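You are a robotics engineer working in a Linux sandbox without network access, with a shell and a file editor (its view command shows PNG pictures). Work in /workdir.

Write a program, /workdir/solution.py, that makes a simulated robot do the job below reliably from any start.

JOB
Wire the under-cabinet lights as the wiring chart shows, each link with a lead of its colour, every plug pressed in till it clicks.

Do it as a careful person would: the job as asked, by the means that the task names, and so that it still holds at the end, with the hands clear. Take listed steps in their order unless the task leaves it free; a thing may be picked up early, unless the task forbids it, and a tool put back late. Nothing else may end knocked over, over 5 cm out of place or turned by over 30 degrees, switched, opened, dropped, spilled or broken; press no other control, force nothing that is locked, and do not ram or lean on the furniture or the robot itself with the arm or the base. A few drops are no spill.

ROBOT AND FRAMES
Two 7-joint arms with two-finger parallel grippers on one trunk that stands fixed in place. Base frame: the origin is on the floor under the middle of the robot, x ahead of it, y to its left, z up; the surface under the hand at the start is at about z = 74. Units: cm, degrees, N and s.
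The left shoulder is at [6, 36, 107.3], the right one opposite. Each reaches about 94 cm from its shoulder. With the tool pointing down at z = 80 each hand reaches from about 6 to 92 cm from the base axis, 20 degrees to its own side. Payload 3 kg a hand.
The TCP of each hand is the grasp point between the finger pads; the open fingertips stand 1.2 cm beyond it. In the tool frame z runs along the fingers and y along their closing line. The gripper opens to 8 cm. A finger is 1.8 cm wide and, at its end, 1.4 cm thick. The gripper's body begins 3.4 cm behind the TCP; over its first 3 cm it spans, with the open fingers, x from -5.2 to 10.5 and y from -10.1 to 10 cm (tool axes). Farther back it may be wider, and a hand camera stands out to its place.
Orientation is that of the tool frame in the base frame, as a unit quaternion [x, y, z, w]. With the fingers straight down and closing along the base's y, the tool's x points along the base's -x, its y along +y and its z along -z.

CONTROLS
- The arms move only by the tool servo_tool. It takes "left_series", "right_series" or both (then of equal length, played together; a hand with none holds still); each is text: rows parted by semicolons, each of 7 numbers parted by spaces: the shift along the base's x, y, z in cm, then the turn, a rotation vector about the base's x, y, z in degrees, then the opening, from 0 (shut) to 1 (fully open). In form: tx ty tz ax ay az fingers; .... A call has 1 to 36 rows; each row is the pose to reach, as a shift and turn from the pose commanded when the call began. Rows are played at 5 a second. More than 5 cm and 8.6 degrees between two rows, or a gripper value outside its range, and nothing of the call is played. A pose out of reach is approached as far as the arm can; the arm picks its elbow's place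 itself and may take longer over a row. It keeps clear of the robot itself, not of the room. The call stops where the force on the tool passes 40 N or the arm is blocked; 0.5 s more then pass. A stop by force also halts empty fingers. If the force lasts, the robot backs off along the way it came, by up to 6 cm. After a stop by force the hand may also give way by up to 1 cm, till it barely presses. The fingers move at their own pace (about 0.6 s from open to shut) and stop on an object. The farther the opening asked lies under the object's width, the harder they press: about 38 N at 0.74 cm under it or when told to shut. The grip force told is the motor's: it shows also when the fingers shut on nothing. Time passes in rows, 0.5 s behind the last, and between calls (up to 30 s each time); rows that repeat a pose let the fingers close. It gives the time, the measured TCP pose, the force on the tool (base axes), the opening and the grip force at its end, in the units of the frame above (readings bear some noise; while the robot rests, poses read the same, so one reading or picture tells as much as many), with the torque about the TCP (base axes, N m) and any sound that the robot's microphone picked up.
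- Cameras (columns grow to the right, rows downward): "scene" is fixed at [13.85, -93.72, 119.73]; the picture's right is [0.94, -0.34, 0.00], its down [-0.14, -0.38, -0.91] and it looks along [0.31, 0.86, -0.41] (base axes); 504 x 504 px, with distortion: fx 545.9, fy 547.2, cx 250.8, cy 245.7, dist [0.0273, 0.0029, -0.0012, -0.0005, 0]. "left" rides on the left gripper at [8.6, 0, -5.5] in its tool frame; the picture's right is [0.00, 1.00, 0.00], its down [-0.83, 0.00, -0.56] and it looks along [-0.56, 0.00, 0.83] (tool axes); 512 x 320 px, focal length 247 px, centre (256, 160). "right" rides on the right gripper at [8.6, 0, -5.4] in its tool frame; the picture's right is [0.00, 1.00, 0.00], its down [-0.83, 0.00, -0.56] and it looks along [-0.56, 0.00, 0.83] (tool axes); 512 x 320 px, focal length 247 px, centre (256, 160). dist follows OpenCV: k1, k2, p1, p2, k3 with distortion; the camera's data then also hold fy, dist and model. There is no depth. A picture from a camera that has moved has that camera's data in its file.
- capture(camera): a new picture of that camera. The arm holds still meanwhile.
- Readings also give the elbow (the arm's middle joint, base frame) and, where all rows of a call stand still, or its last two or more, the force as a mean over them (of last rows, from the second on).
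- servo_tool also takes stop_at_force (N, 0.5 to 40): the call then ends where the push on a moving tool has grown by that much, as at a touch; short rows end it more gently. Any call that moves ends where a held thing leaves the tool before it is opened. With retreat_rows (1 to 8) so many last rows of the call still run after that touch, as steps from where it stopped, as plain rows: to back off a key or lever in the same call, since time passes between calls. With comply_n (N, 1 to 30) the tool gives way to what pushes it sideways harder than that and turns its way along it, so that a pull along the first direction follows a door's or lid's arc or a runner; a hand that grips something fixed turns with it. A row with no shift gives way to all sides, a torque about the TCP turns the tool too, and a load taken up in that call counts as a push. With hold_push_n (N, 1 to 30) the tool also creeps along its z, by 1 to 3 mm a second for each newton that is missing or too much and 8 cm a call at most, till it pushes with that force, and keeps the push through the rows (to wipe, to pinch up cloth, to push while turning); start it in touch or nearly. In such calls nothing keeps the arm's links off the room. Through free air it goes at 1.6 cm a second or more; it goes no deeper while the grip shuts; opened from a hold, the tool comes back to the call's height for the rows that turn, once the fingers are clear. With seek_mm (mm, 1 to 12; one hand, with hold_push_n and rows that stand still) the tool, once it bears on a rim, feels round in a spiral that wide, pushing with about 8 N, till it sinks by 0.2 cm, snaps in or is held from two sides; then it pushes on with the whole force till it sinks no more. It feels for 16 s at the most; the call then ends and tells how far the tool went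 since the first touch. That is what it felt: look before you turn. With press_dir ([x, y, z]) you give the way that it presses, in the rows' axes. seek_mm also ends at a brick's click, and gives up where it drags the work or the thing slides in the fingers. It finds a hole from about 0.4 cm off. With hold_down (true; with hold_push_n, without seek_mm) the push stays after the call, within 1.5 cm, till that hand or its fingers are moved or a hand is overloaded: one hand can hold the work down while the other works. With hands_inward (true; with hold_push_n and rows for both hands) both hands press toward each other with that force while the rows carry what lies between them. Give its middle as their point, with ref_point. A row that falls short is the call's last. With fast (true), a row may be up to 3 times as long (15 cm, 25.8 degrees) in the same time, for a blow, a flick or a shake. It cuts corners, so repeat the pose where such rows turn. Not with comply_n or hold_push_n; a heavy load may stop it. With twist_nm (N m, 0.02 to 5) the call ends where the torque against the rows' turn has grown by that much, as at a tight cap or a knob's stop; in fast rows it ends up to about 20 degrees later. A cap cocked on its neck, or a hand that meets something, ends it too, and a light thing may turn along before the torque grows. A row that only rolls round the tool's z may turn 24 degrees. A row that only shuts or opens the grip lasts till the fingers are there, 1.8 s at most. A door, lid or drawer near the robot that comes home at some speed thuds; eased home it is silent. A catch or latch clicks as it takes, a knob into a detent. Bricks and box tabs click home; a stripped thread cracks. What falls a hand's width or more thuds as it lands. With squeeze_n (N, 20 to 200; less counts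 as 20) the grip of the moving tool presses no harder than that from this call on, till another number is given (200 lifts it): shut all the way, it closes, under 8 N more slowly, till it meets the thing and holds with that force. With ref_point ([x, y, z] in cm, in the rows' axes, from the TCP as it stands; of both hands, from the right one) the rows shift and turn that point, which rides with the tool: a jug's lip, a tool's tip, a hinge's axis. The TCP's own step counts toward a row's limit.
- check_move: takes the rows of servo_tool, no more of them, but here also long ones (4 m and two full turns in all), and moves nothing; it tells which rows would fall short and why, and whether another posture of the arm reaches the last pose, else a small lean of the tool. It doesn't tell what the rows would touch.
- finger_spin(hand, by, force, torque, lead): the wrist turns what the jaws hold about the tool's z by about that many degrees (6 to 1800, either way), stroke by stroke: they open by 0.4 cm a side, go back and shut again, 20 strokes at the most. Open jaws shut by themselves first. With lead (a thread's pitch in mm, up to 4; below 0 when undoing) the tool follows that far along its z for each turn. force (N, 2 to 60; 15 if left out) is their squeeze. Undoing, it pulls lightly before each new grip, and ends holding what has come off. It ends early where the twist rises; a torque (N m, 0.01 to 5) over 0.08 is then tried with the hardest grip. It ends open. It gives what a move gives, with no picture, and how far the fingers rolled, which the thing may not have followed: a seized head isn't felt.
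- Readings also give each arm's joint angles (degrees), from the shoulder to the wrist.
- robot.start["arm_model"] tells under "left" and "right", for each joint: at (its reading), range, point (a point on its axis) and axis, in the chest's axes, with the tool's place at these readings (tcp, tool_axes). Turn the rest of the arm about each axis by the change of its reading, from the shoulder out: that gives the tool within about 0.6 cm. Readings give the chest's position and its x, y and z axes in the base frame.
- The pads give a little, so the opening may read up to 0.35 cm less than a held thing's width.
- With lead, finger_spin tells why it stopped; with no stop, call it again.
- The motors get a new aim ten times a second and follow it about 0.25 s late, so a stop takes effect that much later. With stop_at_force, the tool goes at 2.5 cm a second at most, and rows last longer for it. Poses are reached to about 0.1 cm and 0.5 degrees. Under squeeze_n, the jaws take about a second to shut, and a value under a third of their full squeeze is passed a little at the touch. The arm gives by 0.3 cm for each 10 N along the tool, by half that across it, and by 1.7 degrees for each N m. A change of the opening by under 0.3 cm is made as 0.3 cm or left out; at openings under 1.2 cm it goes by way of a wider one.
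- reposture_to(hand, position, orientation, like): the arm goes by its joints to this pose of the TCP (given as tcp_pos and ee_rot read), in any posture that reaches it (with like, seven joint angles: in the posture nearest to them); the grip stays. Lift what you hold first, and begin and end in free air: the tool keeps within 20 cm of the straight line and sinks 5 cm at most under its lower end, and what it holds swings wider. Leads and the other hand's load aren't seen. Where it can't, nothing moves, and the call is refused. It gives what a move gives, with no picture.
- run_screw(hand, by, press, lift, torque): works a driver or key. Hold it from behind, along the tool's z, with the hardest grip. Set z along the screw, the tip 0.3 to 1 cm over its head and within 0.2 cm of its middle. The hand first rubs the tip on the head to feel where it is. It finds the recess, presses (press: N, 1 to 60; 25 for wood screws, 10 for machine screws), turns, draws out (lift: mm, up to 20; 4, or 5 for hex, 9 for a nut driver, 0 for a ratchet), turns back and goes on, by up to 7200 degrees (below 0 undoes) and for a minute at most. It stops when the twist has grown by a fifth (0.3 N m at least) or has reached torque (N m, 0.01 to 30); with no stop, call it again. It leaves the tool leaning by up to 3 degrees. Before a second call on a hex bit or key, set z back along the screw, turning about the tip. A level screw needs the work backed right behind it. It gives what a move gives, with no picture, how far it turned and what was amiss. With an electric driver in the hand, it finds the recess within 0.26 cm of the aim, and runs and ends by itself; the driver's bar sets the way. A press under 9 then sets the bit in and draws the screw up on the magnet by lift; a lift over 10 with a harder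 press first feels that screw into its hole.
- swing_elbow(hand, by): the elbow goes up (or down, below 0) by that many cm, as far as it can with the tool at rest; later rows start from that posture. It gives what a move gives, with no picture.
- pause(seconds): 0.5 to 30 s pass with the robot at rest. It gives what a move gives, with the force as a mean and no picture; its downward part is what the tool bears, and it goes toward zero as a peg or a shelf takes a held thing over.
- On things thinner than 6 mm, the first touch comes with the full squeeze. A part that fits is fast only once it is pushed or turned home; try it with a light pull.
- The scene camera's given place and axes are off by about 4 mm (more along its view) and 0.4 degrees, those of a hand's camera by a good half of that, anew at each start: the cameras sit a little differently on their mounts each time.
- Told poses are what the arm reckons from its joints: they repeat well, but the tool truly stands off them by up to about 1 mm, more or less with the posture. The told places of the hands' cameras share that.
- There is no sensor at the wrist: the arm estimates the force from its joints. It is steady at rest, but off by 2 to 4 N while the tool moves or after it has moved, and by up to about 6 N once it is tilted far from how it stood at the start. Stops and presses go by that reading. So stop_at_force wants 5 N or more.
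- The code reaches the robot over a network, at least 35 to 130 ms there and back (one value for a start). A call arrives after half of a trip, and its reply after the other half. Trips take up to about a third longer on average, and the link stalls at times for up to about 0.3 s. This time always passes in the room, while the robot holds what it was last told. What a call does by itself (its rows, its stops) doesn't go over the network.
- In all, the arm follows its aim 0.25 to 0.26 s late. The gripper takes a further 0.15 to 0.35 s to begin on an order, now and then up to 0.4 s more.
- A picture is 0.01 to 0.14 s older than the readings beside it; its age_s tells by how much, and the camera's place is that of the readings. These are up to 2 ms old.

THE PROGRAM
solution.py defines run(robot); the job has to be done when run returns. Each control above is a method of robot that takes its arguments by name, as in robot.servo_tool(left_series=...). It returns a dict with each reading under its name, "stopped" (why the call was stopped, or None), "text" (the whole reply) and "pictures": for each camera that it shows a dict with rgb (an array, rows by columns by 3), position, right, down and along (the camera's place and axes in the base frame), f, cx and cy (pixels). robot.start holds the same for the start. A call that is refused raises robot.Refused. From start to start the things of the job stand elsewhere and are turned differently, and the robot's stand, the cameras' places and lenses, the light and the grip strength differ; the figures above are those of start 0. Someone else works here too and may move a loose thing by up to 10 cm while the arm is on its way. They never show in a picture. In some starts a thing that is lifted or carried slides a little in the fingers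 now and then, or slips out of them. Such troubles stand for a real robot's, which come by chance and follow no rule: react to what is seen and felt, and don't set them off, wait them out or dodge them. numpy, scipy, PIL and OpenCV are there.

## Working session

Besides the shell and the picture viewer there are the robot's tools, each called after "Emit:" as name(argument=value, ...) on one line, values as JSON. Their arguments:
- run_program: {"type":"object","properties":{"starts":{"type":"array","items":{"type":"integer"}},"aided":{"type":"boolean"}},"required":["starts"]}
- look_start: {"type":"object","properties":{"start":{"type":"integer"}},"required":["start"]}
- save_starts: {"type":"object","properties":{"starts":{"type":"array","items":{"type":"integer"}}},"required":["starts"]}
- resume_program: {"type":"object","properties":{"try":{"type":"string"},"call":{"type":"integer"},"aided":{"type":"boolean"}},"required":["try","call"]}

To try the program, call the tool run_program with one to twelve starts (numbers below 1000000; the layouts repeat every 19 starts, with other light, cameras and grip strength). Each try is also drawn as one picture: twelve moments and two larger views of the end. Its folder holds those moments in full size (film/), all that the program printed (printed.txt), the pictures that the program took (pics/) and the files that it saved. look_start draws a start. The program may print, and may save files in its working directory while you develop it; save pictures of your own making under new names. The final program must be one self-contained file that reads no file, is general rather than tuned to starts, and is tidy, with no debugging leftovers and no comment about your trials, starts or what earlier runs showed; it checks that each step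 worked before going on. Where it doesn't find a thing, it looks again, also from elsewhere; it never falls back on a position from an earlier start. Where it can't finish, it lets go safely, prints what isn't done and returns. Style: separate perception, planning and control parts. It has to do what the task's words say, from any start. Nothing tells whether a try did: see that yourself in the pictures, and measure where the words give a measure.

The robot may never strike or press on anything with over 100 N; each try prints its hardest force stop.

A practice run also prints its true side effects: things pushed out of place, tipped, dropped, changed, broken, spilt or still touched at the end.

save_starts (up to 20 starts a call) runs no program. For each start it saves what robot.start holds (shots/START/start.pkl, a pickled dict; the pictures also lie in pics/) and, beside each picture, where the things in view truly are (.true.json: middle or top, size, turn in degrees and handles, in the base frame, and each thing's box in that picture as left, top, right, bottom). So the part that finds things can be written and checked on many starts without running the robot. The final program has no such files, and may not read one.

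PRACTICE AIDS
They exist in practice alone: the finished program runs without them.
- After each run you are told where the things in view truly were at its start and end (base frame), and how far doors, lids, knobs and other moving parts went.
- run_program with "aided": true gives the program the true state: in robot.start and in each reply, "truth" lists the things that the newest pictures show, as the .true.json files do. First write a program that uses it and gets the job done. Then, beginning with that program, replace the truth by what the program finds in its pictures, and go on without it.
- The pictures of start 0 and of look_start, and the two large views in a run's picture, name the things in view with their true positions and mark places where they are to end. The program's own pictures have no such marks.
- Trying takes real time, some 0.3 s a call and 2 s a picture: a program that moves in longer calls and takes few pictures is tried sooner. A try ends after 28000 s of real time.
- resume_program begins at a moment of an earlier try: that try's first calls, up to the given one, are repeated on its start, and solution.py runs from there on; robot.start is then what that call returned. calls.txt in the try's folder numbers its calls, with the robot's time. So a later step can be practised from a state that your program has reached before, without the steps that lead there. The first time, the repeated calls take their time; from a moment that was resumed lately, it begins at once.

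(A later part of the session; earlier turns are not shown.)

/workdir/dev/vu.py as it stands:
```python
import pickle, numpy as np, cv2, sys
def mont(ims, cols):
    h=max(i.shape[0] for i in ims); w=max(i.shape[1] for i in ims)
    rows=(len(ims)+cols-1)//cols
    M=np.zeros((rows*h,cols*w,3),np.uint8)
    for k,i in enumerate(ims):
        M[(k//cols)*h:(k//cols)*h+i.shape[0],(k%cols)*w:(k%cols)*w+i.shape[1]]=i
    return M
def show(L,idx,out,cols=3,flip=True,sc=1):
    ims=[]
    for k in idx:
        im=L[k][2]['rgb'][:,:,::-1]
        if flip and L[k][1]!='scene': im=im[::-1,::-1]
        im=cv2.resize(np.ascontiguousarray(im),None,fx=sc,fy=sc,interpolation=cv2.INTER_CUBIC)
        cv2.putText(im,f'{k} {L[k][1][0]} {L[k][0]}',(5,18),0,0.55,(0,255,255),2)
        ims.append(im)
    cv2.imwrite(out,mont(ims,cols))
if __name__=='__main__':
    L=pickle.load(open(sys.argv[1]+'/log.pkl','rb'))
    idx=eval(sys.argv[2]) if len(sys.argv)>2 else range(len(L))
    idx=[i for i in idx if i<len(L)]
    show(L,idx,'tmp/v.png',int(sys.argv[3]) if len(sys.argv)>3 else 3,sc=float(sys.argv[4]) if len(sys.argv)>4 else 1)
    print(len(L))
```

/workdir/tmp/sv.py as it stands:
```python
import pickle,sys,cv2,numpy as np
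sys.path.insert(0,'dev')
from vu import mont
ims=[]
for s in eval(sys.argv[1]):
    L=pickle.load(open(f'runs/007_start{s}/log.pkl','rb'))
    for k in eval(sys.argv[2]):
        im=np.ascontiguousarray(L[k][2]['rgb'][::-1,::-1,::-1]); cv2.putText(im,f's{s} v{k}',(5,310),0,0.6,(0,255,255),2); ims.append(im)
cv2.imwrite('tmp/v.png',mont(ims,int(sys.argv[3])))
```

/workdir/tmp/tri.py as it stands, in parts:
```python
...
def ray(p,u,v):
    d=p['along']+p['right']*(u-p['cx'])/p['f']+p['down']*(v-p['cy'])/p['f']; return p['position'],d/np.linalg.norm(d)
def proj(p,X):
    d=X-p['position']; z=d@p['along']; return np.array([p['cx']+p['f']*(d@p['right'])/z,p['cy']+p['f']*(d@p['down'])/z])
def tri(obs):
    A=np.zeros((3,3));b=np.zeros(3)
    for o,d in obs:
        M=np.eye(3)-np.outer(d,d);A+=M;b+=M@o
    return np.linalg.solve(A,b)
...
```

```bash
cd /workdir; cat > tmp/ortho.py <<'E'
import pickle,numpy as np,cv2,sys
L=pickle.load(open('runs/002_start0/log.pkl','rb'))
def ortho(p,z,x0,x1,y0,y1,s):
    xs=np.arange(x1,x0,-1/s); ys=np.arange(y1,y0,-1/s)
    X,Y=np.meshgrid(xs,ys,indexing='ij'); d=np.stack([X,Y,np.full_like(X,z)],-1)-p['position']
    w=d@p['along']; u=p['cx']+p['f']*(d@p['right'])/w-.5; v=p['cy']+p['f']*(d@p['down'])/w-.5
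    return cv2.remap(p['rgb'][:,:,::-1].copy(),u.astype('f4'),v.astype('f4'),cv2.INTER_CUBIC)
for i,l in enumerate(L): print(i,l[1],l[2]['position'].round(1),l[2]['along'].round(2))
out=[]
s=24
for k,z in eval(sys.argv[1]):
    im=ortho(L[k][2],z,48,68,-51,33,s)
    for y in range(-50,33,2):
        u=int((33-y)*s); cv2.line(im,(u,0),(u,8 if y%10 else 16),(0,255,255),1)
        if y%4==0: cv2.putText(im,str(y),(u-10,28),0,0.4,(0,255,255),1)
    for x in range(48,68,1):
        v=int((68-x)*s)
        for y in range(-50,33,2): cv2.circle(im,(int((33-y)*s),v),1,(0,255,255) if x%5 else (0,0,255),-1)
    out.append(im)
cv2.imwrite('tmp/v.png',np.vstack(out))
E
python tmp/ortho.py "[(6,78.4),(12,78.4),(9,77.8)]"
```

```text
0 left [ 44.5  25.  108.7] [ 0.16 -0.   -0.99]
1 right [ 44.5 -25.1 108.6] [ 0.16  0.   -0.99]
2 left [50.  21.8 99.4] [ 0.    0.01 -1.  ]
3 right [ 50.  -38.1  99.3] [ 0.  0. -1.]
4 left [43.5 22.  91.6] [ 0.56 -0.   -0.83]
5 right [ 43.5 -38.   91.5] [ 0.56 -0.   -0.83]
6 left [49.9 10.  99.4] [ 0. -0. -1.]
7 right [ 49.9 -28.1  99.4] [ 0.01  0.   -1.  ]
8 left [43.6 10.  91.6] [ 0.56  0.   -0.83]
9 right [ 43.4 -28.   91.4] [ 0.56  0.   -0.83]
10 left [49.8 -0.1 99.4] [ 0. -0. -1.]
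11 right [ 50.  -40.2  99.4] [-0.  0. -1.]
12 left [43.5  0.1 91.6] [ 0.57 -0.   -0.82]
13 right [ 43.3 -40.   91.6] [ 0.56  0.   -0.83]
14 right [ 44.6 -14.  100.5] [ 0.16 -0.   -0.99]
15 left [31.5 23.  87.6] [ 0.56  0.   -0.83]
16 right [ 35.4 -19.1  85.5] [ 0.57  0.   -0.82]
17 scene [ 13.8 -93.7 119.7] [ 0.31  0.86 -0.41]
```

View /workdir/tmp/v.png

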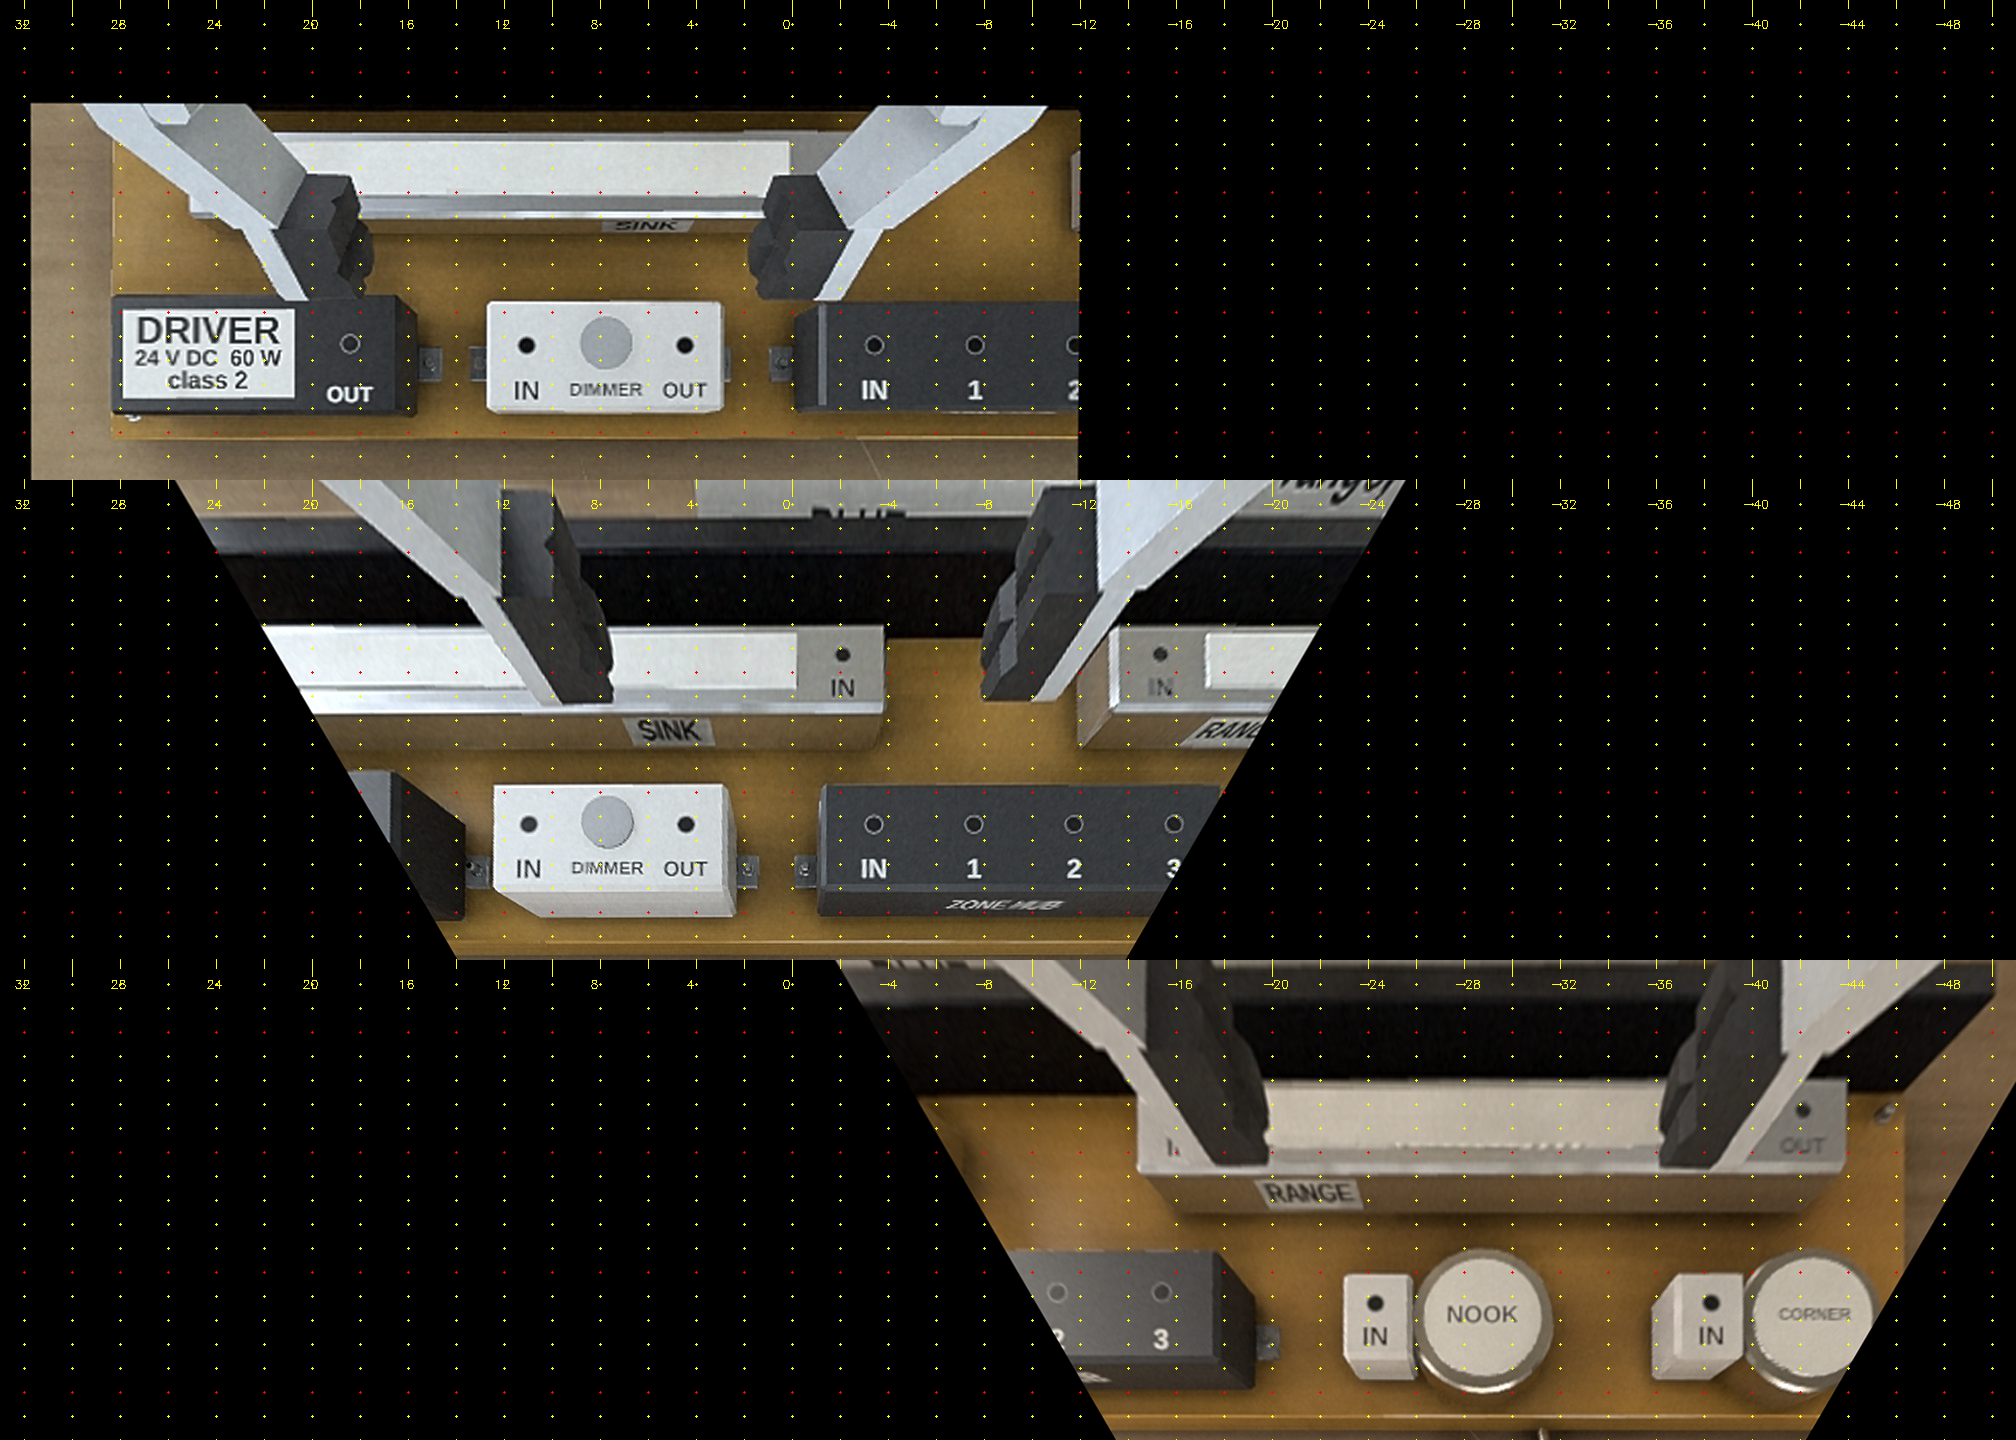

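```bash
cd /workdir; cat > tmp/ch.py <<'E'
import pickle,numpy as np,cv2,sys
sys.path.insert(0,'dev'); from vu import mont
L=pickle.load(open('runs/005_start0/log.pkl','rb'))
M=pickle.load(open('runs/007_start0/log.pkl','rb'))
ims=[]
for p in (L[0][2],L[8][2],M[4][2],L[9][2]):
    ims.append(cv2.resize(np.ascontiguousarray(p['rgb'][::-1,::-1,::-1]),None,fx=2,fy=2,interpolation=cv2.INTER_CUBIC))
cv2.imwrite('tmp/v.png',mont(ims,2))
E
python tmp/ch.py; python tmp/sv.py "range(10)" "[4]" 4; cp tmp/v.png tmp/v1.png; python tmp/ch.py
```

```text
(no output)
```

View /workdir/tmp/v.png

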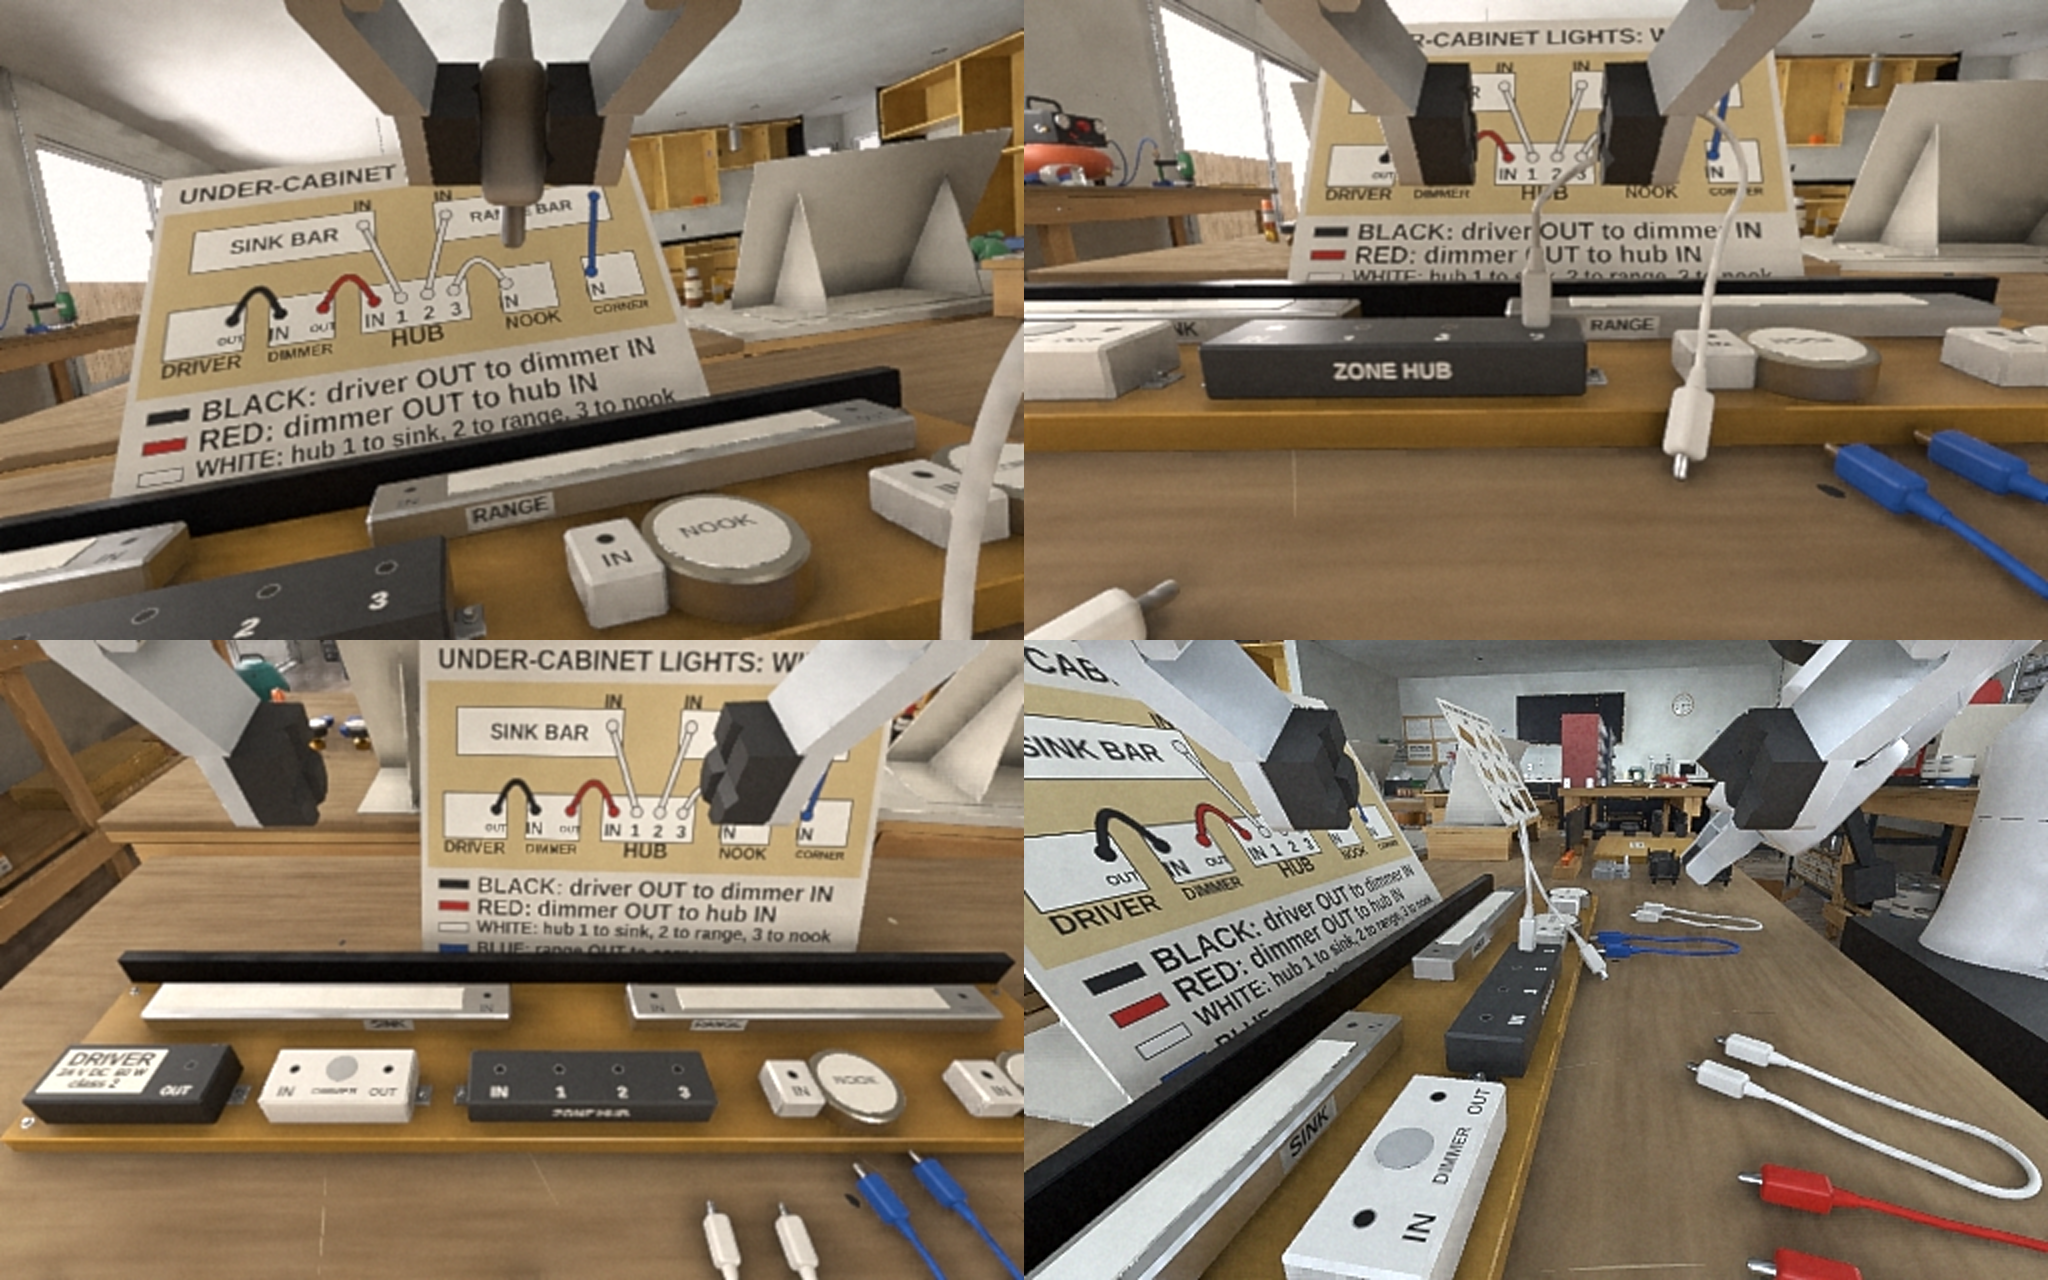

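View /workdir/tmp/v1.png

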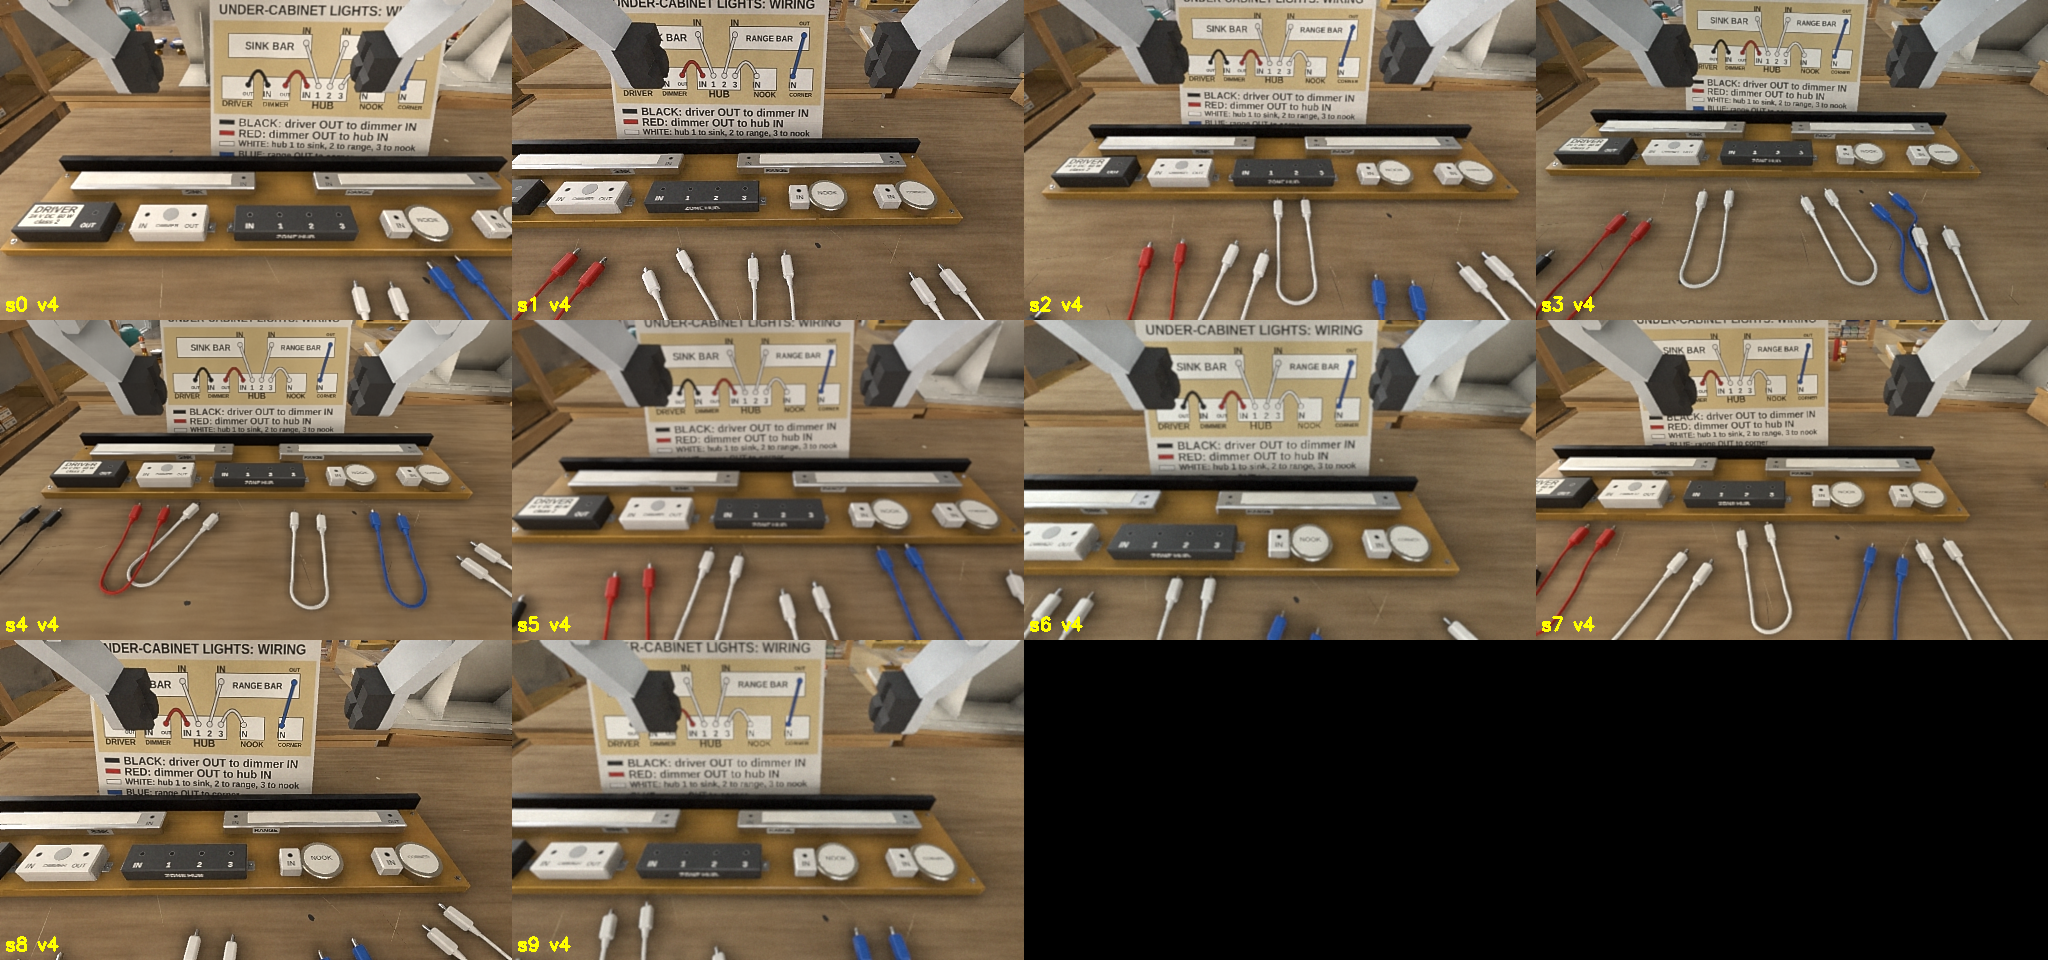

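```bash
cd /workdir; cat > tmp/ch2.py <<'E'
import pickle,numpy as np,sys
sys.path.insert(0,'tmp')
from tri import ray,tri,proj
A=pickle.load(open('runs/005_start0/log.pkl','rb'))[0][2]
C=pickle.load(open('runs/007_start0/log.pkl','rb'))[4][2]
f=lambda u,v:(512-u/2,320-v/2)
P={'hub1':((401,298),(636,171)),'blackL':((232,321),(497,168)),'blueLo':((591,271),(806,176)),'sinkIN':((363,226),(612,85)),'swBlack':((168,415),(454,244)),'swWhite':((161,478),(454,288))}
X=[]
for n,(a,c) in P.items():
    x=tri([ray(A,*f(*a)),ray(C,*f(*c))]); print(n,x.round(1),(proj(A,x)-f(*a)).round(1)); X.append(x)
X=np.array(X); c=X.mean(0); n=np.linalg.svd(X-c)[2][2]; print(n, np.degrees(np.arcsin(n[2])))
for uv in [(163,181),(112,495),(708,393)]:
    o,d=ray(A,*f(*uv)); print((o+d*((c-o)@n)/(d@n)).round(1))
E
python tmp/ch2.py
```

```text
hub1 [ 76.5 -15.8  87.5] [-0.1  0.2]
blackL [76.8 -2.8 87.5] [-0.4  0.4]
blueLo [ 75.4 -31.3  87.6] [ 0. -0.]
sinkIN [ 80.3 -13.2  94. ] [-0.2  0.3]
swBlack [73.2  1.3 81.6] [ 0.3 -0.3]
swWhite [71.2  1.4 77.7] [ 0.2 -0.2]
[ 0.85378716 -0.03993189 -0.51908856] -31.271133730096405
[ 85.1   4.2 100.5]
[71.   4.4 77.3]
[ 69.3 -37.2  77.7]
```

```bash
cd /workdir; cat > tmp/col.py <<'E'
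import pickle,numpy as np,cv2,json,glob,sys
sys.path.insert(0,'tmp'); from tri import proj
np.set_printoptions(precision=2,suppress=True,linewidth=200)
def feat(rgb):
    g=np.log(cv2.GaussianBlur(rgb.astype('f4'),(0,0),0.8)+10); return np.dstack([g.mean(2),g[...,0]-g[...,1],g[...,1]-g[...,2]])
for s in range(10):
    L=pickle.load(open(f'runs/007_start{s}/log.pkl','rb'))
    T={}
    for f in glob.glob(f'shots/{s}/pics/*.true.json'):
        for t in json.load(open(f))['things']:
            if 'plug' in t['name']: T[tuple(t['centre'])]=t
    for k in (2,3):
        p=L[k][2]; F=feat(p['rgb']); tab=np.median(F[130:200,100:400].reshape(-1,3),0)
        o=f's{s} {L[k][1][0]} tab {tab} sd {np.median(abs(F[130:200,100:400].reshape(-1,3)-tab),0)*1.5}'
        seen=set()
        for c,t in T.items():
            u,v=proj(p,np.array(c)+[0,0,.6])
            n=t['name'].split()[0]
            if 5<u<507 and 5<v<215 and n not in seen: seen.add(n); o+=f' {n} {F[int(v),int(u)]-tab}'
        print(o)
E
python tmp/col.py
```

```text
s0 l tab [4.84 0.13 0.22] sd [0.14 0.02 0.02] black [-0.7  -0.18 -0.28] red [-0.34  0.99 -0.14] white [ 0.61 -0.16 -0.23]
s0 r tab [4.63 0.2  0.3 ] sd [0.1  0.01 0.02] red [ 0.18  0.5  -0.22] white [ 0.8  -0.17 -0.24]
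s1 l tab [4.77 0.2  0.27] sd [0.05 0.01 0.01]
s1 r tab [4.69 0.19 0.27] sd [0.06 0.01 0.02]
s2 l tab [4.83 0.17 0.3 ] sd [0.07 0.01 0.01] black [-0.72 -0.17 -0.27]
s2 r tab [4.73 0.18 0.27] sd [0.06 0.01 0.01]
s3 l tab [4.82 0.17 0.27] sd [0.08 0.02 0.02]
s3 r tab [4.75 0.16 0.27] sd [0.05 0.01 0.01]
s4 l tab [4.73 0.2  0.31] sd [0.07 0.02 0.01]
s4 r tab [4.68 0.2  0.3 ] sd [0.06 0.01 0.01]
s5 l tab [4.76 0.2  0.28] sd [0.06 0.01 0.01] black [-0.63 -0.17 -0.28]
s5 r tab [4.76 0.19 0.28] sd [0.06 0.01 0.01]
s6 l tab [4.81 0.23 0.29] sd [0.1  0.01 0.02] black [-0.37 -0.19 -0.27]
s6 r tab [4.68 0.17 0.27] sd [0.1  0.01 0.01] white [ 0.59 -0.16 -0.23]
s7 l tab [4.87 0.18 0.28] sd [0.05 0.01 0.01]
s7 r tab [4.75 0.19 0.3 ] sd [0.04 0.01 0.01]
s8 l tab [4.65 0.21 0.3 ] sd [0.16 0.02 0.02] black [-0.51 -0.19 -0.28] red [-0.34  1.04 -0.13] white [ 0.74 -0.17 -0.23]
s8 r tab [4.69 0.21 0.31] sd [0.1  0.01 0.02] white [ 0.67 -0.16 -0.23]
s9 l tab [4.69 0.17 0.26] sd [0.1  0.02 0.02] black [-0.67 -0.17 -0.26] red [-0.32  0.99 -0.12] white [ 0.68 -0.16 -0.23]
s9 r tab [4.64 0.18 0.28] sd [0.08 0.01 0.02] white [ 0.78 -0.16 -0.23]
```

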